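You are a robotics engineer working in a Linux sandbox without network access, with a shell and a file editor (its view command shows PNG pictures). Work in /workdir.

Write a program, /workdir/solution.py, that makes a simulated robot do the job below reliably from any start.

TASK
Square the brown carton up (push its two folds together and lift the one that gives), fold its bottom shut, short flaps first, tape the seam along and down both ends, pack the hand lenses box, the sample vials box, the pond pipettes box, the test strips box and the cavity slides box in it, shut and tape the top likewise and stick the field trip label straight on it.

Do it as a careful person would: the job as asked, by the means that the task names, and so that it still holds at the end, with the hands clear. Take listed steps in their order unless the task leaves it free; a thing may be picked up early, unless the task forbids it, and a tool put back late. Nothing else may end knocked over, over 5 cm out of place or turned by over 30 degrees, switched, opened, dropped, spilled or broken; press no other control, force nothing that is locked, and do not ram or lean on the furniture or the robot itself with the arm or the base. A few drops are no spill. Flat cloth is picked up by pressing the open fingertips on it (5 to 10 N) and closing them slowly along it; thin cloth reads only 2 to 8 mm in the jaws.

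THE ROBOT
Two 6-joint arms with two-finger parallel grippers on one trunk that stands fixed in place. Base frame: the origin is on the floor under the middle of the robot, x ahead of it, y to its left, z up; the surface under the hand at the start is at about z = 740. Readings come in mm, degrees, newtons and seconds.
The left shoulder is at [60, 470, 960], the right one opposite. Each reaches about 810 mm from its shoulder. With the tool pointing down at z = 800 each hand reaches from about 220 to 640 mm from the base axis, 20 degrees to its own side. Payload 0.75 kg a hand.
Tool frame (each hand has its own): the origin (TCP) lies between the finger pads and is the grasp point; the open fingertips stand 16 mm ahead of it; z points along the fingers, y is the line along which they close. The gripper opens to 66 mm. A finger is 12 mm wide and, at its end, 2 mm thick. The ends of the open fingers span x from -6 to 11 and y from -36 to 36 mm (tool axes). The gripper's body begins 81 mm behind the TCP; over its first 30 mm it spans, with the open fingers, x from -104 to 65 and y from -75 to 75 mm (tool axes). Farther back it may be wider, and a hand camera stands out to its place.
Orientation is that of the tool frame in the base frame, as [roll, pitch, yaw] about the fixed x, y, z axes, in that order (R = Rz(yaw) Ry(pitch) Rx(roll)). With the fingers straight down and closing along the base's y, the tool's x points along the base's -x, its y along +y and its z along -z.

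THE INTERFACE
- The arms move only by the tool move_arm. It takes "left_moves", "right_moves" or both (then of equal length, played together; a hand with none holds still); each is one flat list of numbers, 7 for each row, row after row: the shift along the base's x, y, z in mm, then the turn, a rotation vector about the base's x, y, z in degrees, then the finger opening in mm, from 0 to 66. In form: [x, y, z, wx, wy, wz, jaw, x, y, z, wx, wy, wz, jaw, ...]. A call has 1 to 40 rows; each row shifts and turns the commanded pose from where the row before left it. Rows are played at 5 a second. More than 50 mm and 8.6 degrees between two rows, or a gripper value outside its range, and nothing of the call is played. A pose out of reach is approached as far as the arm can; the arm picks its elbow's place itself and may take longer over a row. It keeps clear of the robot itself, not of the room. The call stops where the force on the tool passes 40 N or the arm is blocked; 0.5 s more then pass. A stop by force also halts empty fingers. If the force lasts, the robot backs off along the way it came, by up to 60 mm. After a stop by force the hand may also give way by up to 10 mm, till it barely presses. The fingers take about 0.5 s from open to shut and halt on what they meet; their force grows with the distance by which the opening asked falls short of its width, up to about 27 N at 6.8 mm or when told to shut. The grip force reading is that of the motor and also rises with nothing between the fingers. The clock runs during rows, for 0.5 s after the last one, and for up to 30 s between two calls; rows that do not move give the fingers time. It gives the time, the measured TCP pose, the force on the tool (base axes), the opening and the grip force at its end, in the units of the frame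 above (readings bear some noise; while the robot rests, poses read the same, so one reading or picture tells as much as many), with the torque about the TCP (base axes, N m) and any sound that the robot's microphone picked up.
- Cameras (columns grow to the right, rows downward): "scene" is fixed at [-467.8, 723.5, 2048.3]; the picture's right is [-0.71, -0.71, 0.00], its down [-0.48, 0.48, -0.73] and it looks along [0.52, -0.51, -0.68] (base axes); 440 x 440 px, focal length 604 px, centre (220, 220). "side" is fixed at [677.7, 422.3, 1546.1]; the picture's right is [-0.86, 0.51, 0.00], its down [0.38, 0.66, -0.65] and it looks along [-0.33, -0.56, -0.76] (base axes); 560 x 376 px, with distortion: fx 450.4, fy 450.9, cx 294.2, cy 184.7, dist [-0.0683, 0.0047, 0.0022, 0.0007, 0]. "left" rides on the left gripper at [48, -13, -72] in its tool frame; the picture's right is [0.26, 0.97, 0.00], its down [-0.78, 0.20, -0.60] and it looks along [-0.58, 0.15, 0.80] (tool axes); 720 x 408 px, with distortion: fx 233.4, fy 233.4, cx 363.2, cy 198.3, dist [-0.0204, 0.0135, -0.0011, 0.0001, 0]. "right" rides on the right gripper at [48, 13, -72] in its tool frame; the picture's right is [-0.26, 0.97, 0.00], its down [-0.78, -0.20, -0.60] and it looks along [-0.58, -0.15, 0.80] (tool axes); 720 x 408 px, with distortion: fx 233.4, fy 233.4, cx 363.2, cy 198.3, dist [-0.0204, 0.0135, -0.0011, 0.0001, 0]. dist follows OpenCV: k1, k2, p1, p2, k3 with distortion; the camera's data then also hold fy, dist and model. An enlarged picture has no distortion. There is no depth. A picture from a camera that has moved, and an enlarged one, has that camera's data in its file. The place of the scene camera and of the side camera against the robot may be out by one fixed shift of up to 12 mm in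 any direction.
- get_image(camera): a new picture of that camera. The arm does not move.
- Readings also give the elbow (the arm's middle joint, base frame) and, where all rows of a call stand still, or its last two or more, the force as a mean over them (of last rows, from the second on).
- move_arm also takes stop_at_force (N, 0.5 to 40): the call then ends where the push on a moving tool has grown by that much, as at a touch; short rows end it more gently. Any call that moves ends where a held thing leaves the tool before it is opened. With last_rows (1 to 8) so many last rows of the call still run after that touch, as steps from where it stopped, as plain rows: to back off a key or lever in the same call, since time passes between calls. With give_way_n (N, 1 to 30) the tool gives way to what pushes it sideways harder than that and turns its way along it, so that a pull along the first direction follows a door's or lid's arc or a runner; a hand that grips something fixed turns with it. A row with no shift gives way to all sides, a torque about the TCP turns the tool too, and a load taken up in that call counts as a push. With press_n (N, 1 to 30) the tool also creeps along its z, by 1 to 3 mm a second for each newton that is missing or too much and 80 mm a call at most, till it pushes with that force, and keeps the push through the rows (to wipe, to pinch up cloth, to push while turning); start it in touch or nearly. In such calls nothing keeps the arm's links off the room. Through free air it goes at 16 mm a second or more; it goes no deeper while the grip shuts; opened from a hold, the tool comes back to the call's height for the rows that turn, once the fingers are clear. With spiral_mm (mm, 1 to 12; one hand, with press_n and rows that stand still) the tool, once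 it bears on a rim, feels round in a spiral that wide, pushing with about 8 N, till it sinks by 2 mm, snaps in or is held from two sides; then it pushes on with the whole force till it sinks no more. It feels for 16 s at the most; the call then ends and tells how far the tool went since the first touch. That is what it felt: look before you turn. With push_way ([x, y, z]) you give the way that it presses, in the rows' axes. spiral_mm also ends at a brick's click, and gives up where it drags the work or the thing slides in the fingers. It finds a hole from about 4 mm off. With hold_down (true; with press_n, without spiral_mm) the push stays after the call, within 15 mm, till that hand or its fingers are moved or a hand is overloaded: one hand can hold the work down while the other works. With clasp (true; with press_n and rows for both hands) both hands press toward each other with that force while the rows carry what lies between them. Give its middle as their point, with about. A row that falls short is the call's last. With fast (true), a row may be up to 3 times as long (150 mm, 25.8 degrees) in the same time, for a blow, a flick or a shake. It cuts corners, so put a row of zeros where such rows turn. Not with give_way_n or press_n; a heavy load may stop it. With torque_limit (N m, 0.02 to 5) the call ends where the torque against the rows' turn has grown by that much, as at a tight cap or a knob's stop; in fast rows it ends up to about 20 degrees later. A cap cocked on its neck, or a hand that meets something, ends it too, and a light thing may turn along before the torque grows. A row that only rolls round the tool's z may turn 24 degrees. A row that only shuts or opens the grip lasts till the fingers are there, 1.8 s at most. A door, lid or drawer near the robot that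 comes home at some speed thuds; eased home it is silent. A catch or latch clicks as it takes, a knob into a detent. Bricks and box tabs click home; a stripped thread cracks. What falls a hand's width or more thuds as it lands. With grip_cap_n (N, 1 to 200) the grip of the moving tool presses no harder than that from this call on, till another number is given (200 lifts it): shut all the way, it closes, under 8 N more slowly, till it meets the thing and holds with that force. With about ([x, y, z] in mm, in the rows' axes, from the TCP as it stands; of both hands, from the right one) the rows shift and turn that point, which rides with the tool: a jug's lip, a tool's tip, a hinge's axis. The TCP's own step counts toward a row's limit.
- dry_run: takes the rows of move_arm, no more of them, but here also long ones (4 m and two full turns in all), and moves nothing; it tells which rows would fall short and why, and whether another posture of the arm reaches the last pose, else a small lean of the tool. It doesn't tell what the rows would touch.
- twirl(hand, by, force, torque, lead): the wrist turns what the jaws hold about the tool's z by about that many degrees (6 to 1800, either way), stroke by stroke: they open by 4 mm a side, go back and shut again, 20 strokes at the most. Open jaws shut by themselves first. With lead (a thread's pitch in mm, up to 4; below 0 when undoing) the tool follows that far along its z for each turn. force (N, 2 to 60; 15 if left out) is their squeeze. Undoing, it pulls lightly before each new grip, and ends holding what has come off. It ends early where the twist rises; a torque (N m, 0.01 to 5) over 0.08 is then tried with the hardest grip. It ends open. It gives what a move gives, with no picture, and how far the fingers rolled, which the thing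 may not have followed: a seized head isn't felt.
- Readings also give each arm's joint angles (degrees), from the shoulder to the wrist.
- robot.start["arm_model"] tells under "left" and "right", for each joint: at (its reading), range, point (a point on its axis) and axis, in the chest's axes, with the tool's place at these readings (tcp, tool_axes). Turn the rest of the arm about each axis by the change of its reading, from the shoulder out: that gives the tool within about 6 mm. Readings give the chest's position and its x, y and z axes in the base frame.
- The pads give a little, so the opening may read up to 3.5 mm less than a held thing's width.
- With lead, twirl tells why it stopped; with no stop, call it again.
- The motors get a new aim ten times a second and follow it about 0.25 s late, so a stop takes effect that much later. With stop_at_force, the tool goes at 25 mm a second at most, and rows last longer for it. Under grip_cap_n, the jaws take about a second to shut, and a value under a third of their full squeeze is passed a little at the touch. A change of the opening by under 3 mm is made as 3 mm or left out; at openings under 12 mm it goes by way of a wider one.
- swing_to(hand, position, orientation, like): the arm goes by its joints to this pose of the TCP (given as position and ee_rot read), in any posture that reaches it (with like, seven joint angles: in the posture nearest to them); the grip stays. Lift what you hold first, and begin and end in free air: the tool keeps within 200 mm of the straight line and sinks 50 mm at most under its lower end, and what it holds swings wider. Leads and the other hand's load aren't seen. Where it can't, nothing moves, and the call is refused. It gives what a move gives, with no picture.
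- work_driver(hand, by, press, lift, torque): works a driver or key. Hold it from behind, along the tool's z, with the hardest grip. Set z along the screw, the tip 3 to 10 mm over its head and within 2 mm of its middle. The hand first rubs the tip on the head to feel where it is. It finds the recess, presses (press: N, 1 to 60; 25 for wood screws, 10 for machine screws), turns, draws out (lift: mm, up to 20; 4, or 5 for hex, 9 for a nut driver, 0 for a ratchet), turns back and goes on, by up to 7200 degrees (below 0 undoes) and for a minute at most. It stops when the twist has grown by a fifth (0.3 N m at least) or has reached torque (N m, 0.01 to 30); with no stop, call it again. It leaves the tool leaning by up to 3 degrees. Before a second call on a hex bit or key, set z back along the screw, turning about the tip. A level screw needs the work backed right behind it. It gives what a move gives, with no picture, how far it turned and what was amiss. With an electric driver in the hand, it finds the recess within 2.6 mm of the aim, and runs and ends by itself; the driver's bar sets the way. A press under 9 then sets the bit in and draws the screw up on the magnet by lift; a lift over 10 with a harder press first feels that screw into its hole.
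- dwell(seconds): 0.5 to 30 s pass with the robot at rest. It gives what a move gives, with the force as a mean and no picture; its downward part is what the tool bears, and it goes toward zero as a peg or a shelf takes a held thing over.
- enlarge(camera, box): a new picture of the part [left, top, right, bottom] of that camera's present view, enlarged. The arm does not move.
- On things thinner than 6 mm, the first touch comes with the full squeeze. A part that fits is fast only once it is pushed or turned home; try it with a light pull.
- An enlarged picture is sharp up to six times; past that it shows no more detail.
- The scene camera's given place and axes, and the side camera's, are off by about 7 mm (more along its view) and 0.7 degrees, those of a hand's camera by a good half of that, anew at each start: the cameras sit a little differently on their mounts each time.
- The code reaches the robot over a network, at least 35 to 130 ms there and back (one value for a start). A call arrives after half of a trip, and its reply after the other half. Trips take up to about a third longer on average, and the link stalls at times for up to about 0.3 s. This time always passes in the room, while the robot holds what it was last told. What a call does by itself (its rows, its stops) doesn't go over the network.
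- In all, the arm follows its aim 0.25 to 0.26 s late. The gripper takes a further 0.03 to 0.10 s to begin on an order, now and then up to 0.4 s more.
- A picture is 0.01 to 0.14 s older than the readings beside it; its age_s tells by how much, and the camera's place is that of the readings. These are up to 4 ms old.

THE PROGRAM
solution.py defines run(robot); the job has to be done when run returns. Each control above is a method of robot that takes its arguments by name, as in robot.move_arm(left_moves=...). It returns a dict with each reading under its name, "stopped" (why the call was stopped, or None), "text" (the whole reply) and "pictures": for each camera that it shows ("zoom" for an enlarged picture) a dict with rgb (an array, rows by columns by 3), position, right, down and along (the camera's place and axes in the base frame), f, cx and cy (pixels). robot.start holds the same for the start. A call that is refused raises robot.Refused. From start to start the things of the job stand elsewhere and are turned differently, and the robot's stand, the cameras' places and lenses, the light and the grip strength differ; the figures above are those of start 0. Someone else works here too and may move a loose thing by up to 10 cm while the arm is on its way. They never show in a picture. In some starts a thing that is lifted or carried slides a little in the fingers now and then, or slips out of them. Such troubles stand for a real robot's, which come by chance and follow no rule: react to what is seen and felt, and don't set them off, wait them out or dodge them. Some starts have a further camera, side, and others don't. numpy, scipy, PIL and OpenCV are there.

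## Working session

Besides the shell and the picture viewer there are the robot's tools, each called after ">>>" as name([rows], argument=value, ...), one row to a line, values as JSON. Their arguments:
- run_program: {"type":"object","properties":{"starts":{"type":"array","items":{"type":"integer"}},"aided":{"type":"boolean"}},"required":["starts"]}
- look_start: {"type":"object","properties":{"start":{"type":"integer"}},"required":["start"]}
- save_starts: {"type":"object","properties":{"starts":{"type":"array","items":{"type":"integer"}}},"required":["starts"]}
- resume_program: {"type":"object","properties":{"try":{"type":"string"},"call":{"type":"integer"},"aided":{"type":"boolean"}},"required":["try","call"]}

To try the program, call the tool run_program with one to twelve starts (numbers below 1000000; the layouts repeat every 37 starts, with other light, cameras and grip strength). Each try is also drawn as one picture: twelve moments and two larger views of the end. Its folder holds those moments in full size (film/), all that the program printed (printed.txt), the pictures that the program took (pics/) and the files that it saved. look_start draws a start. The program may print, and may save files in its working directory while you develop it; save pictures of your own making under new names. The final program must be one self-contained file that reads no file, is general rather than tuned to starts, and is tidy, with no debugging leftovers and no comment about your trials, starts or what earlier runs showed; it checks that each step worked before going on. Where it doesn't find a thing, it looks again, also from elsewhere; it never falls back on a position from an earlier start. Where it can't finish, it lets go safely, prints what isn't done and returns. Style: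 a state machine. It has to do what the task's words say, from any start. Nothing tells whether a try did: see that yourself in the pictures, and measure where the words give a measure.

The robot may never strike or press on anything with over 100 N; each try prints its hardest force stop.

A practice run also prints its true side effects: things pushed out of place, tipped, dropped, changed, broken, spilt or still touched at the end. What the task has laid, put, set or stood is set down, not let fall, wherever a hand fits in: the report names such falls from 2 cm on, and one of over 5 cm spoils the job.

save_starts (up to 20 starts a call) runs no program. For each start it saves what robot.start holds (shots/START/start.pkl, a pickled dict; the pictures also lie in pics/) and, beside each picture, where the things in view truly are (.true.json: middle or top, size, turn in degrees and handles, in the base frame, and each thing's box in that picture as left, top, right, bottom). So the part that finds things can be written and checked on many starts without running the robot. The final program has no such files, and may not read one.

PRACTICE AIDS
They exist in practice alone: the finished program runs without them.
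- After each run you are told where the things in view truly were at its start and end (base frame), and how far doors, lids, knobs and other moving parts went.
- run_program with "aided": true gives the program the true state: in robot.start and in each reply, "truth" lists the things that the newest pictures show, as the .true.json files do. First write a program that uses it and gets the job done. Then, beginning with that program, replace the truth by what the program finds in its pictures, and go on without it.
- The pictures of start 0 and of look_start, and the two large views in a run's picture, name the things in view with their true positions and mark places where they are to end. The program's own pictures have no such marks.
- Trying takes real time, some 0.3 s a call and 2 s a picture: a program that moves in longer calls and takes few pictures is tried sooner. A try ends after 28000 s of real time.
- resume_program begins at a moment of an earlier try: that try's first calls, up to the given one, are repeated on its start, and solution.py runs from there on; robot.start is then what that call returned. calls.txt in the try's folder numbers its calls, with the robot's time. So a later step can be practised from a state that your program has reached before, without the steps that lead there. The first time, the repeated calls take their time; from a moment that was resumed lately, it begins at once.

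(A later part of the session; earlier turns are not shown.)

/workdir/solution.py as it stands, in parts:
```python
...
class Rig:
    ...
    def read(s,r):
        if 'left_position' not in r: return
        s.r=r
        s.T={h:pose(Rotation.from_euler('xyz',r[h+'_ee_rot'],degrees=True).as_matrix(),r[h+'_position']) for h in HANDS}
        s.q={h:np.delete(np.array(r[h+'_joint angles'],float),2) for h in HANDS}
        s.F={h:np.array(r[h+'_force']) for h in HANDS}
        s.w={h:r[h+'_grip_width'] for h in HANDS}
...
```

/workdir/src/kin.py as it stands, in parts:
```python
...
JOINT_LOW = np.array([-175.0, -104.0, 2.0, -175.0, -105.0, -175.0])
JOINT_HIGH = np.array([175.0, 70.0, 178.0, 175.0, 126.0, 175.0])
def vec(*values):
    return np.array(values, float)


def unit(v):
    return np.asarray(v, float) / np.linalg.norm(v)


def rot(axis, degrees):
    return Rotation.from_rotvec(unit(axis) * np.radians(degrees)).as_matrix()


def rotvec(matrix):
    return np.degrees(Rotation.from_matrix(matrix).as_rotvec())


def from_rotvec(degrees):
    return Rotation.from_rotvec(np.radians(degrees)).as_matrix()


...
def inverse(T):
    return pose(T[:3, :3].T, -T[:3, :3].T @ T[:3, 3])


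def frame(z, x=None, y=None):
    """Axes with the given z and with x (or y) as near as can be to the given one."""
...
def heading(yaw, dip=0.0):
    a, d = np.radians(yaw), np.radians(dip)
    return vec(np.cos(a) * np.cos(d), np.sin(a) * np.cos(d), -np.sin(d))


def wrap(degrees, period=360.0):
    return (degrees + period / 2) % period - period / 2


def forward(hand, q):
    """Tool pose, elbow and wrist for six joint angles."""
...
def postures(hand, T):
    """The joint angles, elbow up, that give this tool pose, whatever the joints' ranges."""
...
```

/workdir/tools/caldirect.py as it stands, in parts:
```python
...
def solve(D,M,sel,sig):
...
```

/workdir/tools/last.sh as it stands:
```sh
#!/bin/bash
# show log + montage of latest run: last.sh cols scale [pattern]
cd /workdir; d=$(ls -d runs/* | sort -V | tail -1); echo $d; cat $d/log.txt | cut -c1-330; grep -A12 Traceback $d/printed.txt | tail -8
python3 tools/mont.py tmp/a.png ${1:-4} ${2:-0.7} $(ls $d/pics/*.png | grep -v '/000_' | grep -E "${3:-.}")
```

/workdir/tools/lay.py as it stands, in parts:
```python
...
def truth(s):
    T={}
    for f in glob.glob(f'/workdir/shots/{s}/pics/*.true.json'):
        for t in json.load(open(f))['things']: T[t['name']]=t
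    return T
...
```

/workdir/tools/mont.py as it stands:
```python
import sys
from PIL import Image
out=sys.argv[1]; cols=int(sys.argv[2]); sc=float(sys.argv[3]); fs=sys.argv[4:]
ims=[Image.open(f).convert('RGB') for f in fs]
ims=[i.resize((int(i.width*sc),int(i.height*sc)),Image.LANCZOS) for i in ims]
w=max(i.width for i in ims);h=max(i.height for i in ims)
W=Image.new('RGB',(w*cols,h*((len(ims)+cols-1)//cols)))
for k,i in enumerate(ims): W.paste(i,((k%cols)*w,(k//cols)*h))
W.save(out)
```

```bash
cd /workdir; cat >> src/kin.py <<'E'


def nearest_posture(hand, T, like):
    """The joint angles for T that go on from the angles `like`, or None if T is too far."""
    found = [like + wrap(q - like) for q in postures(hand, T)]
    return min(found, key=lambda q: np.abs(q - like).sum()) if found else None


def blend(A, B, t):
    turn = from_rotvec(rotvec(B[:3, :3] @ A[:3, :3].T) * t)
    return pose(turn @ A[:3, :3], A[:3, 3] * (1 - t) + B[:3, 3] * t)


def gap(A, B):
    """Distance (mm) and angle (degrees) between two poses."""
    return np.linalg.norm(B[:3, 3] - A[:3, 3]), np.linalg.norm(rotvec(B[:3, :3] @ A[:3, :3].T))


def shifted(T, by):
    return pose(T[:3, :3], T[:3, 3] + by)


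def aimed(position, yaw, dip=90.0, roll=0.0, lead=0.0):
    """Tool pose that heads `yaw` and dips below level; with no roll the hand camera is underneath.

    The point `lead` ahead of the TCP is put at `position`."""
    R = frame(heading(yaw, dip), x=-heading(yaw, dip - 90)) @ rot(Z, roll)
    return pose(R, np.asarray(position, float) - R[:, 2] * lead)
E
cat > src/rig.py <<'E'


HANDS = ("left", "right")
OPEN, SHUT = 66.0, 0.0
TIP = 16.0
TABLE = 740.0


class Trouble(Exception):
    """A step has not worked."""


class Arm:
    """One arm: what its motors read, and where it truly is once its offsets are known."""

    def __init__(self, hand, reply):
        self.hand = hand
        self.offsets = np.zeros(6)
        self.mount = np.eye(4)
        self.jaw = OPEN
        self.update(reply)
        self.restart()

    def update(self, reply):
        turn = Rotation.from_euler("xyz", reply[self.hand + "_ee_rot"], degrees=True).as_matrix()
        self.read = pose(turn, reply[self.hand + "_position"])
        rough = np.delete(np.array(reply[self.hand + "_joint angles"], float), 2)
        fine = nearest_posture(self.hand, self.read, rough)
        self.read_joints = fine if fine is not None and np.abs(fine - rough).max() < 0.3 else rough
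        self.force = np.array(reply[self.hand + "_force"], float)
        self.width = reply[self.hand + "_grip_width"]
        self.squeeze = reply[self.hand + "_gripper_force"]

    def restart(self):
        """Takes the place where the arm stands as its command."""
        self.sent = self.read_joints.copy()
        self.lead = np.zeros(6)

    @property
    def joints(self):
        return self.read_joints + self.offsets

    @property
    def pose(self):
        return forward(self.hand, self.joints)[0]

    @property
    def goal_joints(self):
        return self.sent - self.lead + self.offsets

    @property
    def goal(self):
        return forward(self.hand, self.goal_joints)[0]


class Rig:
    """The robot, moved in true poses."""

    def __init__(self, robot):
        self.robot = robot
        self.arms = {hand: Arm(hand, robot.start) for hand in HANDS}
        self.left, self.right = self.arms["left"], self.arms["right"]

    def call(self, name, **arguments):
        reply = getattr(self.robot, name)(**arguments)
        if "left_position" in reply:
            for arm in self.arms.values():
                arm.update(reply)
        return reply

    def play(self, tracks, jaws=None, **options):
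        """Plays lists of joint angles, as the motors count them. Tells why it stopped, if it did."""
        jaws = jaws or {}
        count = max(len(track) for track in tracks.values())
        for first in range(0, count, 40):
            moves = {}
            for hand, track in tracks.items():
                arm, rows = self.arms[hand], []
                for k in range(first, min(first + 40, count)):
                    A, B = forward(hand, arm.sent)[0], forward(hand, track[k])[0]
                    if hand in jaws:
                        arm.jaw = jaws[hand][k]
                    rows += [*(B[:3, 3] - A[:3, 3]), *rotvec(B[:3, :3] @ A[:3, :3].T), arm.jaw]
                    arm.sent = track[k]
                moves[hand + "_moves"] = [float(value) for value in rows]
            reply = self.call("move_arm", **moves, **options)
            if reply["stopped"]:
                for hand in tracks:
                    self.arms[hand].restart()
                return reply["stopped"]
        return None

    def drive(self, tracks, hold=0, jaws=None, **options):
        """Plays lists of true joint angles, each joint commanded ahead by what its friction costs."""
        sent = {}
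        for hand, track in tracks.items():
            arm, rows = self.arms[hand], []
            last = arm.goal_joints
            for q in track + [track[-1]] * hold:
                arm.lead = np.clip(arm.lead + 2 * (q - last), -FRICTION, FRICTION)
                rows.append(q - arm.offsets + arm.lead)
                last = q
            sent[hand] = rows
        jaws = {hand: list(j) + [j[-1]] * hold for hand, j in (jaws or {}).items()}
        return self.play(sent, jaws, **options)

    def move(self, left=None, right=None, step=30.0, turn=6.0, jaw=None, hold=0, **options):
        """Straight moves through a pose or a list of poses for each hand, in steps of so many mm and degrees a row."""
        paths = {hand: [p] if isinstance(p, np.ndarray) else list(p)
                 for hand, p in zip(HANDS, (left, right)) if p is not None}
        for hand, opening in (jaw or {}).items():
            self.arms[hand].jaw = float(opening)
            paths.setdefault(hand, [self.arms[hand].goal])
        tracks = {hand: [self.arms[hand].goal_joints] for hand in paths}
        at = {hand: self.arms[hand].goal for hand in paths}
        for leg in range(max(len(path) for path in paths.values())):
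            to = {hand: path[min(leg, len(path) - 1)] for hand, path in paths.items()}
            gaps = np.array([gap(at[hand], to[hand]) for hand in paths]) / (step, turn)
            count = max(1, int(np.ceil(gaps.max() - 1e-6)))
            for hand, track in tracks.items():
                for k in range(1, count + 1):
                    q = nearest_posture(hand, blend(at[hand], to[hand], k / count), track[-1])
                    if q is None or np.any(q < JOINT_LOW - 3) or np.any(q > JOINT_HIGH + 3):
                        raise Trouble(f"the {hand} arm cannot reach {to[hand][:3, 3].round()}")
                    track.append(q)
            at = to
        return self.drive({hand: track[1:] for hand, track in tracks.items()}, hold, **options)

    def sweep(self, left=None, right=None, jaw=None, hold=0):
        """Moves by the joints to the given true joint angles."""
        ends = {hand: q for hand, q in zip(HANDS, (left, right)) if q is not None}
        for hand, opening in (jaw or {}).items():
            self.arms[hand].jaw = float(opening)
        starts = {hand: self.arms[hand].goal_joints for hand in ends}
        fastest = 0.0
        for hand, q in ends.items():
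            poses = [forward(hand, p)[0] for p in np.linspace(starts[hand], q, 13)]
            gaps = np.array([gap(a, b) for a, b in zip(poses, poses[1:])]) / (38.0, 6.5)
            fastest = max(fastest, 12 * gaps.max(), np.abs(q - starts[hand]).max() / 9.0)
        count = max(1, int(np.ceil(fastest)))
        return self.drive({hand: list(np.linspace(starts[hand], q, count + 1)[1:]) for hand, q in ends.items()}, hold)

    def settle(self, *hands, tries=2, within=1.0):
        """Works off what the hands still lack of their goals."""
        for _ in range(tries):
            tracks = {}
            for hand in hands:
                arm = self.arms[hand]
                if gap(arm.pose, arm.goal)[0] > within:
                    lack = np.clip(arm.goal_joints - arm.joints, -1.5, 1.5)
                    arm.lead = arm.lead + lack
                    tracks[hand] = [arm.sent + lack]
            if not tracks:
                return
            self.play(tracks)

    def grip(self, hand, opening, rows=3, **options):
        arm = self.arms[hand]
        arm.jaw = float(opening)
        self.play({hand: [arm.sent] * rows}, **options)
        return arm.width

    def look(self, hand, box=None):
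        if box is None:
            picture = self.call("get_image", camera=hand)["pictures"][hand]
        else:
            picture = self.call("enlarge", camera=hand, box=[int(v) for v in box])["pictures"]["zoom"]
        return View(picture, self.arms.get(hand))


FRICTION = np.zeros(6)
E
cat > src/view.py <<'E'


class View:
    """A picture and the place of its camera."""

    def __init__(self, picture, arm=None):
        self.rgb = np.ascontiguousarray(picture["rgb"])
        self.height, self.width = self.rgb.shape[:2]
        self.f, self.centre = float(picture["f"]), vec(picture["cx"], picture["cy"])
        self.dist = np.array(picture.get("dist", np.zeros(5)), float)
        axes = np.column_stack([picture["right"], picture["down"], picture["along"]])
        self.place = pose(Rotation.from_matrix(axes).as_matrix(), picture["position"])
        self.hand = arm.hand if arm else None
        if arm:
            self.read_joints, self.jaw = arm.read_joints.copy(), arm.width
            self.on_tool = inverse(arm.read) @ self.place
            self.correct(arm.offsets, arm.mount)

    def correct(self, offsets, mount):
        self.tool = forward(self.hand, self.read_joints + offsets)[0]
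        self.place = self.tool @ self.on_tool @ mount

    @property
    def eye(self):
        return self.place[:3, 3]

    def project(self, points):
        """Pixels of these points; those behind the camera land far outside the picture."""
        c = (np.asarray(points, float) - self.eye) @ self.place[:3, :3]
        n = c[..., :2] / np.maximum(c[..., 2:], 1.0)
        u, v = n[..., 0], n[..., 1]
        r = np.minimum(u * u + v * v, 6.0)
        k1, k2, p1, p2 = self.dist[:4]
        g = 1 + k1 * r + k2 * r * r
        n = np.stack([u * g + 2 * p1 * u * v + p2 * (r + 2 * u * u), v * g + p1 * (r + 2 * v * v) + 2 * p2 * u * v], -1)
        return np.where(c[..., 2:] > 1.0, n * self.f + self.centre - PIXEL_MIDDLE, -1e4)

    def local_rays(self, pixels):
        n = (np.asarray(pixels, float).reshape(-1, 2) + PIXEL_MIDDLE - self.centre) / self.f
        n = cv2.undistortPoints(n[:, None], np.eye(3), self.dist)[:, 0]
        rays = np.column_stack([n, np.ones(len(n))])
        return rays / np.linalg.norm(rays, axis=1, keepdims=True)

    def rays(self, pixels):
        return self.local_rays(pixels) @ self.place[:3, :3].T

    def at_height(self, pixels, z):
        rays = self.rays(pixels)
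        return self.eye + rays * ((z - self.eye[2]) / rays[:, 2])[:, None]

    def sees(self, pixels, border=1):
        u, v = pixels[..., 0], pixels[..., 1]
        return (u >= border) & (v >= border) & (u <= self.width - 1 - border) & (v <= self.height - 1 - border)


PIXEL_MIDDLE = 0.5


def sample(image, pixels):
    """Bilinear values of an image at an array of pixels."""
    flat = np.asarray(pixels, np.float32).reshape(-1, 2)
    padded = np.zeros((-(-len(flat) // 1024) * 1024 or 1024, 2), np.float32)
    padded[:len(flat)] = flat
    grid = padded.reshape(-1, 1024, 2)
    values = cv2.remap(image, grid[..., 0], grid[..., 1], cv2.INTER_LINEAR, borderMode=cv2.BORDER_REPLICATE)
    return values.reshape(-1, *image.shape[2:])[:len(flat)].reshape(*np.shape(pixels)[:-1], *image.shape[2:])


def match_views(views):
    """Rays of the same spots in pairs of hand pictures: the two views' numbers and the two rays."""
    sift = cv2.SIFT_create(1500, contrastThreshold=0.015)
    spots = []
    for view in views:
        own = [v.rgb.mean(2) for v in views if v.hand == view.hand]
        fingers = (np.percentile(own, 85, axis=0) < 125).astype(np.uint8)
        free = 255 * (1 - cv2.dilate(fingers, np.ones((15, 15), np.uint8)))
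        points, looks = sift.detectAndCompute(cv2.cvtColor(view.rgb, cv2.COLOR_RGB2GRAY), free)
        if len(points) < 12:
            spots.append(None)
            continue
        spots.append((view.local_rays([p.pt for p in points]), np.sqrt(looks / looks.sum(1, keepdims=True))))
    pairs = []
    for i, j in itertools.combinations(range(len(views)), 2):
        if spots[i] is None or spots[j] is None:
            continue
        likeness = spots[i][1] @ spots[j][1].T
        rows, best = np.arange(len(likeness)), likeness.argmax(1)
        second, first = np.partition(likeness, -2, axis=1)[:, -2:].T
        keep = (1 - first < 0.64 * (1 - second)) & (likeness.argmax(0)[best] == rows)
        a, b = spots[i][0][keep], spots[j][0][best[keep]]
        across = np.cross(a @ views[i].place[:3, :3].T, b @ views[j].place[:3, :3].T)
        keep = np.abs(across @ unit(views[i].eye - views[j].eye)) < 0.2
        a, b = a[keep], b[keep]
        if len(a) < 12:
            continue
        _, keep = cv2.findEssentialMat(a[:, :2] / a[:, 2:], b[:, :2] / b[:, 2:], np.eye(3), cv2.RANSAC, 0.999, 1 / 233)
        if keep is not None and keep.sum() >= 12:
            keep = np.flatnonzero(keep)[:120]
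            pairs.append((np.full(len(keep), i), np.full(len(keep), j), a[keep], b[keep]))
    if not pairs:
        raise Trouble("the hand cameras show nothing to calibrate on")
    return [np.concatenate(part) for part in zip(*pairs)]


def calibrate(rig, views):
    """Finds each arm's joint offsets and camera mount, as those that make its pictures agree."""
    first, second, rays_a, rays_b = match_views(views)
    spread = np.tile([2, 0.6, 0.6, 3, 3, 3, 0.3, 0.3, 0.3, 3, 3, 3], 2)

    def adopt(p):
        for arm, values in zip(rig.arms.values(), p.reshape(2, 12)):
            arm.offsets, arm.mount = values[:6].copy(), pose(from_rotvec(values[6:9]), values[9:])
        for view in views:
            view.correct(rig.arms[view.hand].offsets, rig.arms[view.hand].mount)

    def misses(p):
        adopt(p)
        places = np.array([view.place for view in views])
        a = np.einsum("nij,nj->ni", places[first, :3, :3], rays_a)
        b = np.einsum("nij,nj->ni", places[second, :3, :3], rays_b)
        base = places[first, :3, 3] - places[second, :3, 3]
        ca, cb = np.cross(base, a), np.cross(base, b)
        return views[0].f * (ca * b).sum(1) / np.sqrt((ca * ca).sum(1) + (cb * cb).sum(1))

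    p = np.zeros(24)
    for scale in (20, 10, 10, 5, 3, 2, 1, 1, 0.6, 0.6, 0.5):
        r = misses(p)
        weight = (1 + (r / scale) ** 2) ** -0.75 / max(scale, 1.5)
        J = np.column_stack([(misses(p + d) - r) / 1e-3 * weight for d in np.eye(24) * 1e-3])
        p -= np.linalg.solve(J.T @ J + np.diag(spread ** -2.0), J.T @ (r * weight) + p / spread ** 2)
    return np.abs(misses(p))
E
cat > src/head.py <<'E'
import itertools

import cv2
E
cat > src/dev.py <<'E'


import os,pickle,time,json,sys
np.set_printoptions(precision=1,suppress=True,linewidth=220)
LOG=open('log.txt','w',buffering=1)
def log(*a): print(*a,file=LOG)
def things(r):
    t=r['truth']
    if isinstance(t,dict): t=t['things']
    return {x['name'].replace('brown carton ',''):x for x in t}
class DevRig(Rig):
    quiet=False
    def __init__(s,robot):
        super().__init__(robot); s.n=0; s.truth=things(robot.start) if robot.start.get('truth') else {}
        s.cams={c:View(p) for c,p in robot.start.get('pictures',{}).items() if c in('scene','side')}; s.jlog=[]
    def call(s,name,**k):
        s.n+=1; r=super().call(name,**k); s.reply=r
        if r.get('truth'): s.truth.update(things(r)); s.fresh=things(r)
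        if name in('move_arm','swing_to'):
            hs=[h for h in HANDS if h+'_moves' in k or k.get('hand')==h]
            extra=[f'{a}={v}' for a,v in r.items() if not a.startswith(('left_','right_','chest','text','time_s','pictures','stopped','truth')) and 'joints allow' not in a]
            for h in hs: s.jlog.append((h,s.arms[h].sent.copy(),s.arms[h].read_joints.copy(),s.arms[h].lead.copy()))
            if not s.quiet or r['stopped'] or extra: log(s.n,'t%.0f'%r['time_s'],*[f"{h[0]} p{a.pose[:3,3]} e{a.pose[:3,3]-a.goal[:3,3]} F{a.force.round()} w{a.width}" for h in hs for a in [s.arms[h]]],r['stopped'] or '',*extra)
        return r
    def look(s,hand,box=None):
        v=super().look(hand,box); v.n=s.n; v.truth=dict(getattr(s,'fresh',{})); v.cam=hand
        d=dict(v.__dict__); pickle.dump(d,open(f'pics/v{s.n:04d}.pkl','wb')); return v
    def zoom(s,cam,P,size):
        c=s.cams[cam]; u,v=c.project(P); h=size/2*c.f/np.linalg.norm(np.array(P)-c.eye)
        return s.look(cam,[max(0,u-h),max(0,v-h),min(c.width,u+h),min(c.height,v+h)])
    def view(s,P,size=450,cams=('scene','side')):
        T={}
        for c in cams:
            if c in s.cams: s.zoom(c,P,size); T.update(getattr(s,'fresh',{}))
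        s.state(T)
    def state(s,t):
        ab=lambda k:''.join(w[0].upper() if w!='bottom' else 'b' for w in k.split()[:2]).replace('T','t').replace('W','w')
        log('   TRUTH',{k:(t[k]['centre'],t[k].get('yaw'),t[k].get('tilt')) for k in ('brown carton','red tape gun') if k in t},' '.join(f"{ab(k)}={v['now']:.0f}" for k,v in sorted(t.items()) if 'now' in v))
    def save(s,**extra):
        pickle.dump(dict(arms={h:dict(a.__dict__) for h,a in s.arms.items()},n=s.n,cams={c:dict(v.__dict__) for c,v in s.cams.items()},truth=s.truth,extra=extra),open(f'state_{s.n}.pkl','wb')); log('SAVED',s.n)
    def load(s,run,n):
        d=pickle.load(open(f'/workdir/runs/{run}/state_{n}.pkl','rb')); s.n=d['n']; s.truth=d['truth']
        for h in HANDS: s.arms[h].__dict__.update(d['arms'][h])
        s.cams={c:asview(v) for c,v in d['cams'].items()}
        return d['extra']
def asview(d):
    v=View.__new__(View); v.__dict__.update(d); return v
def up(h,T): return postures(h,T)[0]
E
cat > tools/mk.sh <<'E'
#!/bin/bash
# build dev solution.py from lib + experiment
cd /workdir; cat src/head.py src/kin.py src/rig.py src/view.py src/dev.py "$@" > solution.py; python3 -c "import ast;ast.parse(open('solution.py').read())"
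E
cat > tools/lib.py <<'E'
import os,glob
_c=os.getcwd(); os.chdir('/tmp')
for _f in ['head','kin','rig','view','dev']: exec(compile(open(f'/workdir/src/{_f}.py').read(),f'/workdir/src/{_f}.py','exec'))
os.chdir(_c)
def views(run): return [asview(pickle.load(open(f,'rb'))) for f in sorted(glob.glob(f'/workdir/runs/{run}/pics/v*.pkl'))]
E
cat > exp/survey.py <<'E'
SURVEY={'right':[((330,-560,1000),-10,95),((420,-480,1020),60,95),((300,-420,980),90,70),((430,-330,1020),140,100),((300,-250,950),40,55),((300,-300,1040),10,85),((300,-50,980),-40,75),((430,-80,1000),-70,100),((360,-130,1010),30,100),((340,-380,1000),-30,80)],
        'left':[((340,-60,1000),-60,85),((420,20,990),20,100),((280,40,980),30,75),((430,120,1010),70,100),((300,200,1030),-10,85),((300,260,950),-45,55),((300,400,980),-90,70),((430,380,1020),-130,100),((380,300,1040),-60,95),((300,130,1000),-25,95)]}
def survey(g):
    views=[]
    for k in range(10):
        g.sweep(**{h:up(h,aimed(*SURVEY[h][k])) for h in HANDS},hold=1)
        views+=[g.look(h) for h in HANDS]
    t=time.time(); r=calibrate(g,views); log('cal',len(r),np.median(r),(r<1).mean(),time.time()-t,*[np.r_[a.offsets,rotvec(a.mount[:3,:3]),a.mount[:3,3]].round(2).tolist() for a in g.arms.values()])
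    return views
E
cat > exp/e4.py <<'E'
def run(robot):
    g=DevRig(robot); g.quiet=True
    survey(g); g.save()
    rng=np.random.default_rng(0); out=[]
    for k in range(24):
        d={h:rng.choice([-1,1],6)*rng.uniform(2,5,6) for h in HANDS}
        if k%2: d={h:-last[h] for h in HANDS}
        last=d; n=[1,3,8][k//2%3]
        g.drive({h:list(np.linspace(g.arms[h].goal_joints,g.arms[h].goal_joints+d[h]*(.3 if n==1 else 1),n+1)[1:]) for h in HANDS})
        out+=[(h,n,np.sign(d[h]),g.arms[h].sent-g.arms[h].read_joints) for h in HANDS]
    pickle.dump(out,open('fric.pkl','wb'))
E
tools/mk.sh exp/survey.py exp/e4.py
python3 - <<'E'
exec(open('/workdir/tools/lib.py').read()); exec(open('/workdir/exp/survey.py').read())
Q={h:[up(h,aimed(*s)) for s in SURVEY[h]] for h in HANDS}
for k in range(10):
    d=min(np.linalg.norm(forward('left',a)[0][:3,3]-forward('right',b)[0][:3,3]) for a,b in zip(np.linspace(Q['left'][k-1],Q['left'][k],9),np.linspace(Q['right'][k-1],Q['right'][k],9)))
    print(Q['right'][k].round(),Q['left'][k].round(),round(d))
E
```

```text
Traceback (most recent call last):
  File "<stdin>", line 2, in <module>
  File "/workdir/src/dev.py", line 48, in up
    def up(h,T): return postures(h,T)[0]
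                        ~~~~~~~~~~~~~^^^
IndexError: list index out of range
```

```bash
cd /workdir; cat > /tmp/chk.py <<'E'
exec(open('/workdir/tools/lib.py').read()); exec(open('/workdir/exp/survey.py').read())
Q={h:[(postures(h,aimed(*s))or[np.zeros(6)])[0] for s in SURVEY[h]] for h in HANDS}
for k in range(10):
    d=min(np.linalg.norm(forward('left',a)[0][:3,3]-forward('right',b)[0][:3,3]) for a,b in zip(np.linspace(Q['left'][k-1],Q['left'][k],9),np.linspace(Q['right'][k-1],Q['right'][k],9)))
    print(Q['right'][k].round(),Q['left'][k].round(),round(d))
E
sed -i 's/((430,-80,1000),-70,100)/((400,-110,980),-60,90)/; s/((300,-50,980),-40,75)/((300,-80,980),-20,75)/; s/((340,-60,1000),-60,85)/((340,-40,990),-60,78)/; s/((420,20,990),20,100)/((400,90,990),10,95)/;s/((280,40,980),30,75)/((280,80,980),20,75)/; s/((430,120,1010),70,100)/((410,150,1000),60,95)/' exp/survey.py; python3 /tmp/chk.py
```

```text
[-18.  -9. 112.  -1.  82.  -8.] [61. 41. 41. -0. 86.  1.] 511
[  1.   2.  95.  -4.  85. -59.] [47. 35. 52.  4. 96. 57.] 520
[  -4.  -19.  128.   21.   74. -101.] [ 67.  18.  83. -15.  79.  90.] 500
[  25.    4.   93.   -9.   79. -113.] [ 40.  23.  70.   5.  86. 100.] 481
[ 44. -21. 140.  -5.  26.   8.] [50. -2. 98. -3. 80. 41.] 447
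[ 37. -15. 110.  -2.  81.  27.] [ 39. -22. 141.   8.  26. -12.] 457
[ 65.  19.  81. -15.  79.  88.] [  0. -20. 128.  21.  73. -96.] 480
[ 47.  29.  64.  -0.  87. 107.] [  19.    2.   96.   -9.   79. -110.] 480
[ 47.  26.  63.   3. 100.  18.] [ 29.   3.  90.  -3.  91. -31.] 432
[ 23. -15. 118.  -8.  71.  56.] [54. 15. 82.  2. 87. 28.] 432
```

```bash
cd /workdir; python3 - <<'E'
s=open('exp/survey.py').read()
s='''SURVEY={'right':[[-18,-9,112,-1,82,-8],[1,2,95,-4,85,-59],[35,-1,111,-37,36,-90],[50,10,95,-45,80,-45],[44,-21,140,-5,26,8],[37,-15,110,-2,81,27],[47,26,63,3,100,18],[47,29,64,0,87,107],[33,14,97,37,71,70],[10,7,101,50,81,85]],
'left':[[61,41,41,0,86,1],[47,35,52,4,96,57],[50,-2,98,-3,80,41],[70,5,105,-45,70,-8],[54,6,102,-19,44,-85],[19,2,96,-9,79,-110],[29,3,90,-3,91,-31],[21,10,98,51,100,2],[41,10,99,23,67,-32],[35,28,64,30,100,-11]]}
'''+s[s.index('def survey'):].replace("up(h,aimed(*SURVEY[h][k]))","vec(*SURVEY[h][k])")
open('exp/survey.py','w').write(s)
exec(open('/workdir/tools/lib.py').read()); exec(s)
Q={h:np.array(SURVEY[h],float) for h in HANDS}
for k in range(10):
    d=min(np.linalg.norm(forward('left',a)[0][:3,3]-forward('right',b)[0][:3,3]) for a,b in zip(np.linspace(Q['left'][k-1],Q['left'][k],9),np.linspace(Q['right'][k-1],Q['right'][k],9)))
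    print(forward('right',Q['right'][k])[0][:3,3].round(),forward('left',Q['left'][k])[0][:3,3].round(),round(d))
E
tools/mk.sh exp/survey.py exp/e4.py
```

```text
[ 332. -562.  999.] [341. -38. 994.] 387
[ 421. -478. 1022.] [398.  88. 988.] 524
[ 474. -266. 1015.] [ 300.  200. 1031.] 498
[ 422. -255. 1024.] [ 317.  153. 1003.] 421
[ 299. -250.  953.] [374. 115. 990.] 371
[ 298. -299. 1040.] [ 427.  376. 1019.] 374
[ 362. -131. 1012.] [ 381.  304. 1042.] 437
[ 399. -106.  978.] [ 308.  211. 1045.] 337
[ 348. -147.  965.] [325. 145. 962.] 293
[ 400. -257. 1028.] [ 374.  130. 1017.] 293
```

>>> run_program(starts=[8], aided=true)

```text
start 8: the program ran to its end; ended at 74 s after 54 calls; force stops 0; side effects: none; picture: runs/009_start8/film.png
truly, at the start (base frame, mm): brown carton middle [390.0, -133.0, 743.0], turned -90.0 degrees; hand lenses box middle [283.0, 62.0, 756.0], turned -134.0 degrees; brown carton inside top [350.0, -133.0, 815.0], turned -90.0 degrees; sample vials box middle [438.0, 75.0, 757.0], turned 179.0 degrees; pond pipettes box middle [421.0, 240.0, 754.0], turned -88.0 degrees; test strips box middle [286.0, 250.0, 753.0], turned -109.0 degrees; cavity slides box middle [590.0, 115.0, 751.0], turned 120.0 degrees; field trip label middle [598.0, -108.0, 815.0], turned -90.0 degrees; brown carton back wall middle [390.0, -273.0, 752.0], turned to 178.0 degrees (shut 90.0, open 0.0); brown carton back top flap middle [471.0, -273.0, 752.0], turned to 0.0 degrees (shut 90.0, open 0.0); brown carton front top flap middle [471.0, -133.0, 743.0], turned to 0.0 degrees (shut 90.0, open 0.0); brown carton left wall middle [390.0, -98.0, 750.0], turned to 2.0 degrees (shut 90.0, open 0.0); brown carton back bottom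 flap middle [309.0, -273.0, 752.0], turned to 0.0 degrees (shut 90.0, open 0.0); brown carton left top flap middle [467.0, -98.0, 750.0], turned to 0.0 degrees (shut 90.0, open 0.0); brown carton front bottom flap middle [309.0, -133.0, 743.0], turned to 0.0 degrees (shut 90.0, open 0.0); brown carton left bottom flap middle [313.0, -98.0, 750.0], turned to 0.0 degrees (shut 90.0, open 0.0)
truly, at the end (base frame, mm): brown carton middle [390.0, -133.0, 743.0], turned -90.0 degrees; hand lenses box middle [283.0, 62.0, 756.0], turned -134.0 degrees; brown carton inside top [350.0, -133.0, 815.0], turned -90.0 degrees; sample vials box middle [438.0, 75.0, 757.0], turned 179.0 degrees; pond pipettes box middle [421.0, 240.0, 754.0], turned -88.0 degrees; test strips box middle [286.0, 250.0, 753.0], turned -109.0 degrees; cavity slides box middle [590.0, 115.0, 751.0], turned 120.0 degrees; field trip label middle [598.0, -108.0, 815.0], turned -90.0 degrees; brown carton back wall middle [390.0, -273.0, 752.0], turned to 178.0 degrees (shut 90.0, open 0.0); brown carton back top flap middle [471.0, -273.0, 752.0], turned to 0.0 degrees (shut 90.0, open 0.0); brown carton back bottom flap middle [309.0, -273.0, 752.0], turned to 0.0 degrees (shut 90.0, open 0.0); brown carton front top flap middle [471.0, -133.0, 743.0], turned to 0.0 degrees (shut 90.0, open 0.0); brown carton left wall middle [390.0, -98.0, 750.0], turned to 2.0 degrees (shut 90.0, open 0.0); brown carton front bottom flap middle [309.0, -133.0, 743.0], turned to 0.0 degrees (shut 90.0, open 0.0); brown carton left top flap middle [467.0, -98.0, 750.0], turned to 0.0 degrees (shut 90.0, open 0.0); brown carton left bottom flap middle [313.0, -98.0, 750.0], turned to 0.0 degrees (shut 90.0, open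 0.0)
truly, parts that move: brown carton back wall turns from 90 (shut) to 0 (open) degrees: 178 at the start, 178 to 178 on the way, 178 at the end; brown carton back top flap turns from 90 (shut) to 0 (open) degrees: 0 at the start, 0 to 0 on the way, 0 at the end; brown carton front top flap turns from 90 (shut) to 0 (open) degrees: 0 at the start, 0 to 0 on the way, 0 at the end; brown carton left wall turns from 90 (shut) to 0 (open) degrees: 2 at the start, 2 to 2 on the way, 2 at the end; brown carton back bottom flap turns from 90 (shut) to 0 (open) degrees: 0 at the start, 0 to 0 on the way, 0 at the end; brown carton left top flap turns from 90 (shut) to 0 (open) degrees: 0 at the start, 0 to 0 on the way, 0 at the end; brown carton front bottom flap turns from 90 (shut) to 0 (open) degrees: 0 at the start, 0 to 0 on the way, 0 at the end; brown carton left bottom flap turns from 90 (shut) to 0 (open) degrees: 0 at the start, 0 to 0 on the way, 0 at the end
```

```bash
cd /workdir; tools/last.sh 5 0.4; python3 - <<'E'
import pickle,glob,numpy as np
np.set_printoptions(precision=2,suppress=True,linewidth=200)
o=pickle.load(open(sorted(glob.glob('/workdir/runs/*/fric.pkl'))[-1],'rb'))
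for h in('left','right'):
  for n in(1,3,8):
    S=np.array([x[2] for x in o if x[0]==h and x[1]==n]);E=np.array([x[3] for x in o if x[0]==h and x[1]==n])
    f=(S*E).mean(0);b=E.mean(0);print(h,n,'fric',f,'bias',b,'res',(E-b-S*f).std(0))
E
```

```text
runs/009_start8
cal 2309 0.20346150800347668 0.9359029883066262 6.574351072311401 [-1.09, -0.19, -0.35, 2.46, 1.47, -2.01, 0.15, 0.04, 0.07, -1.51, -0.96, -2.36] [0.79, -0.24, -0.01, -2.04, -0.38, 0.4, 0.3, 0.18, 0.09, 4.42, -0.81, 5.08]
SAVED 30
left 1 fric [0.11 0.62 0.29 0.26 0.15 0.22] bias [ 0.4  -0.5  -0.21 -0.74 -0.4  -0.33] res [0.08 0.32 0.43 0.1  0.23 0.23]
left 3 fric [0.09 0.82 0.43 0.16 0.28 0.23] bias [ 0.41 -0.72  0.09 -0.86 -0.56 -0.31] res [0.07 0.16 0.26 0.14 0.13 0.18]
left 8 fric [0.17 0.87 0.33 0.17 0.14 0.27] bias [ 0.46 -0.5  -0.16 -0.82 -0.46 -0.25] res [0.09 0.17 0.21 0.1  0.16 0.15]
right 1 fric [0.14 0.46 0.38 0.19 0.27 0.17] bias [-0.52 -0.3   0.9   1.44 -0.07 -1.83] res [0.06 0.21 0.22 0.07 0.16 0.2 ]
right 3 fric [0.17 0.7  0.42 0.24 0.21 0.1 ] bias [-0.51 -0.23  0.91  1.38 -0.12 -1.95] res [0.08 0.08 0.13 0.11 0.13 0.15]
right 8 fric [0.18 0.81 0.15 0.31 0.22 0.08] bias [-0.51 -0.25  1.04  1.57 -0.22 -1.99] res [0.06 0.17 0.17 0.15 0.16 0.2 ]
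```

View /workdir/tmp/a.png

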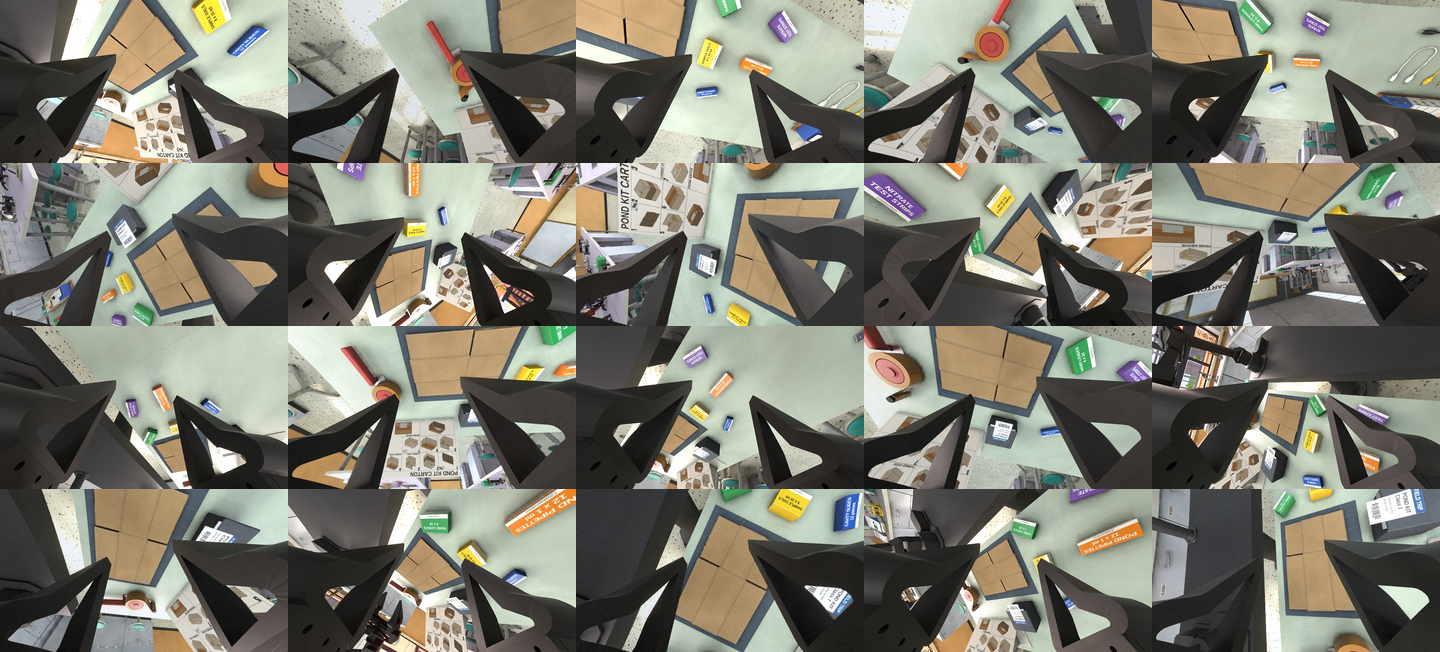

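```bash
cd /workdir; python3 - <<'E'
exec(open('/workdir/tools/lib.py').read()); exec(open('/workdir/exp/survey.py').read())
V=views('009_start8')
st=pickle.load(open('shots/8/start.pkl','rb'))
for h in HANDS:
    print(st[h+'_ee_rot'],st[h+'_force'])
    for k,v in enumerate([v for v in V if v.hand==h]):
        q=vec(*SURVEY[h][k]);A=forward(h,q)[0];B=forward(h,v.read_joints)[0]
        print(h,(v.read_joints-q).round(1),B[:3,3]-A[:3,3],rotvec(A[:3,:3].T@B[:3,:3]))
E
```

```text
[179.2, -0.5, 179.8] [-0.2, -1.0, 0.4]
left [-0.4  0.5 -0.7  0.9  1.  -0.3] [ 0.8  1.6 -1.1] [ 0.8  0.7 -0.2]
left [ 0.   1.4 -0.7 -0.2  0.2 -0.5] [ 1.6 -1.2 -9.4] [-0.9  0.4  0.4]
left [-0.1  0.4 -0.4  0.2  0.6  0.1] [ 0.1 -0.1 -0.3] [-0.2  0.6 -0.3]
left [-0.6 -0.6 -1.   2.   0.8 -2.2] [-0.5  1.4  5.7] [ 1.5 -0.3  0. ]
left [ 0.   0.2 -1.1  1.3  3.2 -1.5] [-3.5  3.7 -0.1] [ 2.4 -0.6  0.4]
left [-0.2  1.6 -1.4  0.3  2.9 -0.5] [-2.4  1.2 -3.6] [ 2.8 -1.4  0.3]
left [-1.1  0.7 -0.7  1.1  1.4 -1.1] [-0.2  3.2 -0.7] [1.8 0.6 0.1]
left [-0.2 -0.8 -0.1  0.4  0.1  0.7] [0.1 0.4 5.8] [ 0.4 -0.6 -0.1]
left [-1.  -0.2 -0.3  1.2  1.4 -0.8] [0.6 3.  4.2] [ 1.3 -0.1 -0.4]
left [-0.4 -0.6  1.   0.7  0.   0.2] [-2.   2.5  1.1] [ 0.8  0.1 -0.6]
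[-179.5, -0.7, -179.8] [0.5, -0.3, 0.1]
right [-0.3  0.5 -0.7  0.9  0.3 -0.6] [3.1 1.  1.2] [-1.  -0.1 -0.2]
right [-0.5  0.2 -0.7  1.1  1.5 -0.3] [-2.   0.8  2.2] [-1.4 -0.4  0.3]
right [-0.5  1.5 -2.   3.6  2.5 -3.7] [ 1.7 -0.8 -6.4] [-2.4 -1.9 -0.3]
right [-0.6 -0.2 -0.8  1.7  0.5 -2.1] [-0.8 -1.4  1.5] [-1.3 -1.  -0.7]
right [-0.6  0.  -0.5  2.4  0.6 -2.9] [0.4 0.5 1.7] [-0.6  0.2 -0.3]
right [ 0.  -0.8  0.3  0.1 -0.2 -0.4] [-1.6 -0.5  2.3] [-0.4 -0.5 -0.4]
right [-0.3 -0.5  0.4  0.3 -0.2  0.2] [ 0.3 -1.7  1.9] [-0.4 -0.2  0.4]
right [ 0.2  0.5 -1.  -1.   1.6 -0.1] [ 0.2 -2.2  1.1] [ 0.7 -1.3 -0.4]
right [ 0.6  0.7 -0.7 -1.7  0.   1.9] [ 0.8  0.5 -4.9] [ 0.9 -1.4  0.9]
right [ 0.7  0.9 -1.2 -1.6 -0.3  1.6] [ 3.7  1.2 -4.1] [ 0.  -1.7  0.7]
```

```bash
cd /workdir; cat > exp/e5.py <<'E'
def run(robot):
    g=DevRig(robot); g.quiet=True
    def rep(tag):
        o=[]
        for h in HANDS:
            a=g.arms[h];A=forward(h,a.sent)[0];B=a.read
            o+=[(a.read_joints-a.sent).round(1),B[:3,3]-A[:3,3],rotvec(A[:3,:3].T@B[:3,:3])]
        log(tag,*o)
    def dither():
        E={h:[] for h in HANDS}
        for d in (3,-3,-3,3):
            g.drive({h:list(np.linspace(g.arms[h].goal_joints,g.arms[h].goal_joints+d,3)[1:]) for h in HANDS})
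            for h in HANDS: E[h].append(g.arms[h].read_joints-g.arms[h].sent)
        o=[]
        for h in HANDS:
            a=g.arms[h];e=np.mean(E[h],0);A=forward(h,a.sent)[0];B=forward(h,a.sent+e)[0]
            o+=[e.round(1),B[:3,3]-A[:3,3],rotvec(A[:3,:3].T@B[:3,:3])]
        log('  mid',*o)
    dither()
    for k in (0,2,4,5,7,9,0):
        g.sweep(**{h:vec(*SURVEY[h][k]) for h in HANDS}); rep(k)
        g.call('dwell',seconds=1.0); rep(' dw'); dither()
E
tools/mk.sh exp/survey.py exp/e5.py
```

```text
(no output)
```

>>> run_program(starts=[8])

```text
start 8: the program ran to its end; ended at 72 s after 46 calls; force stops 0; side effects: none; picture: runs/010_start8/film.png
truly, at the start (base frame, mm): brown carton middle [390.0, -133.0, 743.0], turned -90.0 degrees; hand lenses box middle [283.0, 62.0, 756.0], turned -134.0 degrees; brown carton inside top [350.0, -133.0, 815.0], turned -90.0 degrees; sample vials box middle [438.0, 75.0, 757.0], turned 179.0 degrees; pond pipettes box middle [421.0, 240.0, 754.0], turned -88.0 degrees; test strips box middle [286.0, 250.0, 753.0], turned -109.0 degrees; cavity slides box middle [590.0, 115.0, 751.0], turned 120.0 degrees; field trip label middle [598.0, -108.0, 815.0], turned -90.0 degrees; brown carton back wall middle [390.0, -273.0, 752.0], turned to 178.0 degrees (shut 90.0, open 0.0); brown carton back top flap middle [471.0, -273.0, 752.0], turned to 0.0 degrees (shut 90.0, open 0.0); brown carton front top flap middle [471.0, -133.0, 743.0], turned to 0.0 degrees (shut 90.0, open 0.0); brown carton left wall middle [390.0, -98.0, 750.0], turned to 2.0 degrees (shut 90.0, open 0.0); brown carton back bottom flap middle [309.0, -273.0, 752.0], turned to 0.0 degrees (shut 90.0, open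 0.0); brown carton left top flap middle [467.0, -98.0, 750.0], turned to 0.0 degrees (shut 90.0, open 0.0); brown carton front bottom flap middle [309.0, -133.0, 743.0], turned to 0.0 degrees (shut 90.0, open 0.0); brown carton left bottom flap middle [313.0, -98.0, 750.0], turned to 0.0 degrees (shut 90.0, open 0.0)
truly, at the end (base frame, mm): brown carton middle [390.0, -133.0, 743.0], turned -90.0 degrees; hand lenses box middle [283.0, 62.0, 756.0], turned -134.0 degrees; brown carton inside top [350.0, -133.0, 815.0], turned -90.0 degrees; sample vials box middle [438.0, 75.0, 757.0], turned 179.0 degrees; pond pipettes box middle [421.0, 240.0, 754.0], turned -88.0 degrees; test strips box middle [286.0, 250.0, 753.0], turned -109.0 degrees; cavity slides box middle [590.0, 115.0, 751.0], turned 120.0 degrees; field trip label middle [598.0, -108.0, 815.0], turned -90.0 degrees; brown carton left bottom flap middle [313.0, -98.0, 750.0], turned to 0.0 degrees (shut 90.0, open 0.0); brown carton left wall middle [390.0, -98.0, 750.0], turned to 2.0 degrees (shut 90.0, open 0.0); red tape gun middle [439.0, -519.0, 769.0], turned 10.0 degrees; brown carton front bottom flap middle [309.0, -133.0, 743.0], turned to 0.0 degrees (shut 90.0, open 0.0); brown carton left top flap middle [467.0, -98.0, 750.0], turned to 0.0 degrees (shut 90.0, open 0.0); brown carton front top flap middle [471.0, -133.0, 743.0], turned to 0.0 degrees (shut 90.0, open 0.0); brown carton back bottom flap middle [309.0, -273.0, 752.0], turned to 0.0 degrees (shut 90.0, open 0.0); brown carton back wall middle [390.0, -273.0, 752.0], turned to 178.0 degrees (shut 90.0, open 0.0)
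truly, parts that move: brown carton back wall turns from 90 (shut) to 0 (open) degrees: 178 at the start, 178 to 178 on the way, 178 at the end; brown carton back top flap turns from 90 (shut) to 0 (open) degrees: 0 at the start, 0 to 0 on the way, 0 at the end; brown carton front top flap turns from 90 (shut) to 0 (open) degrees: 0 at the start, 0 to 0 on the way, 0 at the end; brown carton left wall turns from 90 (shut) to 0 (open) degrees: 2 at the start, 2 to 2 on the way, 2 at the end; brown carton back bottom flap turns from 90 (shut) to 0 (open) degrees: 0 at the start, 0 to 0 on the way, 0 at the end; brown carton left top flap turns from 90 (shut) to 0 (open) degrees: 0 at the start, 0 to 0 on the way, 0 at the end; brown carton front bottom flap turns from 90 (shut) to 0 (open) degrees: 0 at the start, 0 to 0 on the way, 0 at the end; brown carton left bottom flap turns from 90 (shut) to 0 (open) degrees: 0 at the start, 0 to 0 on the way, 0 at the end
```

```bash
cd /workdir; cat $(ls -d runs/* | sort -V | tail -1)/log.txt
```

```text
  mid [ 0.1  0.2 -0.  -0.   0.1 -0. ] [-0.6 -0.3 -1.3] [-0.3  0.1  0.1] [ 0.   0.3 -0.  -0.  -0.   0. ] [ 0.2  0.2 -2. ] [ 0.2  0.2 -0. ]
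0 [-0.5 -0.   0.2  1.   0.6 -0.2] [ 0.   3.1 -1.1] [ 0.9  0.8 -0.4] [-0.1  0.4 -0.8  0.9  0.5 -0. ] [3.  1.7 1.9] [-0.9  0.   0.2]
 dw [-0.5 -0.   0.1  0.9  0.6 -0.2] [ 0.3  2.8 -1. ] [ 0.8  0.7 -0.4] [-0.1  0.4 -0.8  0.9  0.5 -0. ] [2.8 1.8 1.9] [-0.9  0.   0.2]
  mid [-0.3  0.9 -0.4  0.9  0.5 -0.4] [ 0.2  0.1 -7. ] [0.8 1.  0. ] [-0.3 -0.3 -0.5  0.8  1.  -0.3] [-1.   1.8  4.1] [-0.8  0.1  0.1]
2 [ 0.   0.4 -0.7  0.4  0.6 -0.6] [-0.4 -2.   0.9] [0.1 0.5 0.6] [-0.4 -0.1 -1.4  4.1  2.9 -3.6] [-3.4 -2.8  1.2] [-1.9 -1.7  0.4]
 dw [ 0.1  0.4 -0.6  0.3  0.6 -0.6] [-0.5 -1.7  0.6] [-0.   0.5  0.6] [-0.4  0.1 -1.4  3.8  2.7 -3.7] [-2.2 -2.4  1. ] [-1.7 -1.6  0.1]
  mid [-0.1 -0.2 -0.1  0.3  0.4 -0.3] [-1.2  0.7  1.4] [0.1 0.3 0.2] [-0.2  1.  -1.9  3.6  2.7 -3.7] [-0.5  0.4 -2.6] [-2.  -1.8 -0.4]
4 [-0.5  0.3 -2.   2.2  3.2 -2.2] [0.5 2.1 4.6] [ 1.8 -0.8 -0.2] [-0.6  0.1 -0.5  1.8  0.5 -2.6] [1.4 0.1 1.8] [-0.4  0.1 -0.4]
 dw [-0.4  0.3 -2.   1.6  3.2 -1.9] [0.6 2.  4.4] [ 1.8 -0.5  0.1] [-0.6  0.  -0.4  1.8  0.5 -2.5] [ 1.2 -0.   1.6] [-0.4  0.1 -0.4]
  mid [-0.2  0.8 -1.4  1.5  2.8 -1.8] [-1.7  2.  -2.5] [ 2.4 -0.7  0.4] [-0.5 -0.4  0.1  2.3  0.1 -2.6] [-0.9 -0.2  1.1] [-0.7 -0.1 -0.2]
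5 [-0.2  1.8 -1.3  0.3  2.5 -0.5] [-1.5  0.6 -5.3] [ 2.7 -1.4  0.3] [ 0.1 -0.7  0.2  0.1 -0.1 -0.2] [-1.6 -0.4  2. ] [-0.3 -0.4 -0.3]
 dw [-0.2  1.8 -1.5  0.4  2.7 -0.5] [-1.5  0.3 -4.6] [ 2.7 -1.5  0.3] [ 0.  -0.7  0.1  0.1  0.1 -0.3] [-1.5 -0.6  2.9] [-0.3 -0.4 -0.3]
  mid [-0.5  0.9 -1.4  0.3  2.7 -0.8] [-2.1  3.1  0.8] [ 2.1 -1.1  0.2] [-0.1 -0.1 -0.2  0.2  0.1 -0.3] [0.2 0.  1.8] [-0.2 -0.1 -0.1]
7 [-0.5 -0.7  0.   0.2  0.   0.5] [0.9 2.1 4.6] [ 0.3 -0.8 -0.2] [ 0.3  0.1 -0.2 -1.3  0.7  0.3] [ 0.1 -2.5  0.4] [ 0.2 -1.4 -0.1]
 dw [-0.5 -0.7  0.1  0.3  0.1  0.6] [0.6 2.  4.6] [ 0.4 -0.6 -0.3] [ 0.3  0.2 -0.4 -1.2  0.8  0.3] [ 0.6 -1.8  0.9] [ 0.1 -1.3 -0.1]
  mid [-0.3 -0.3  0.7  0.7 -0.   0.8] [-1.5  0.5  0.9] [ 0.9  0.1 -1.1] [ 0.5  1.  -0.8 -1.2  1.1  0.5] [-0.4 -0.2 -4.5] [ 0.9 -1.5 -0. ]
9 [-0.4 -0.4  0.8  0.9  0.3  0.4] [-2.3  2.3  1.1] [ 1.1  0.3 -0.8] [ 0.6  1.  -1.5 -1.9  0.4  2.2] [ 2.7  0.4 -3.7] [ 0.6 -1.9  1.1]
 dw [-0.4 -0.4  0.7  0.8  0.3  0.5] [-2.1  2.2  1.2] [ 1.   0.3 -0.8] [ 0.6  0.7 -1.  -1.7 -0.   2. ] [ 1.8  0.6 -4.2] [ 0.4 -1.8  1.1]
  mid [-0.5  0.5  0.2  0.8  0.5  0.2] [ 0.3  2.1 -2.7] [ 1.1  0.6 -0.8] [ 0.5  0.2 -0.9 -1.4 -0.   2. ] [ 1.3  0.4 -0.8] [ 0.  -1.5  0.9]
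0 [-0.5  0.1 -0.1  1.4  0.9 -0.7] [-1.5  2.4 -0.7] [1.3 0.9 0.1] [ 0.1  0.5 -0.9  1.   0.4  0.2] [3.9 2.8 1.8] [-1.  -0.1  0.3]
 dw [-0.4  0.1 -0.1  1.2  0.8 -0.6] [-1.   2.2 -0.7] [1.1 0.8 0.1] [ 0.   0.4 -0.8  0.9  0.5 -0.1] [3.2 2.3 2. ] [-0.9  0.  -0. ]
  mid [-0.3  0.7 -0.3  1.1  0.7 -0.4] [-1.   0.8 -5.8] [1.  1.1 0. ] [-0.2  0.1 -0.6  0.9  0.6 -0.3] [1.2 1.5 2.5] [-0.9 -0.1  0. ]
```

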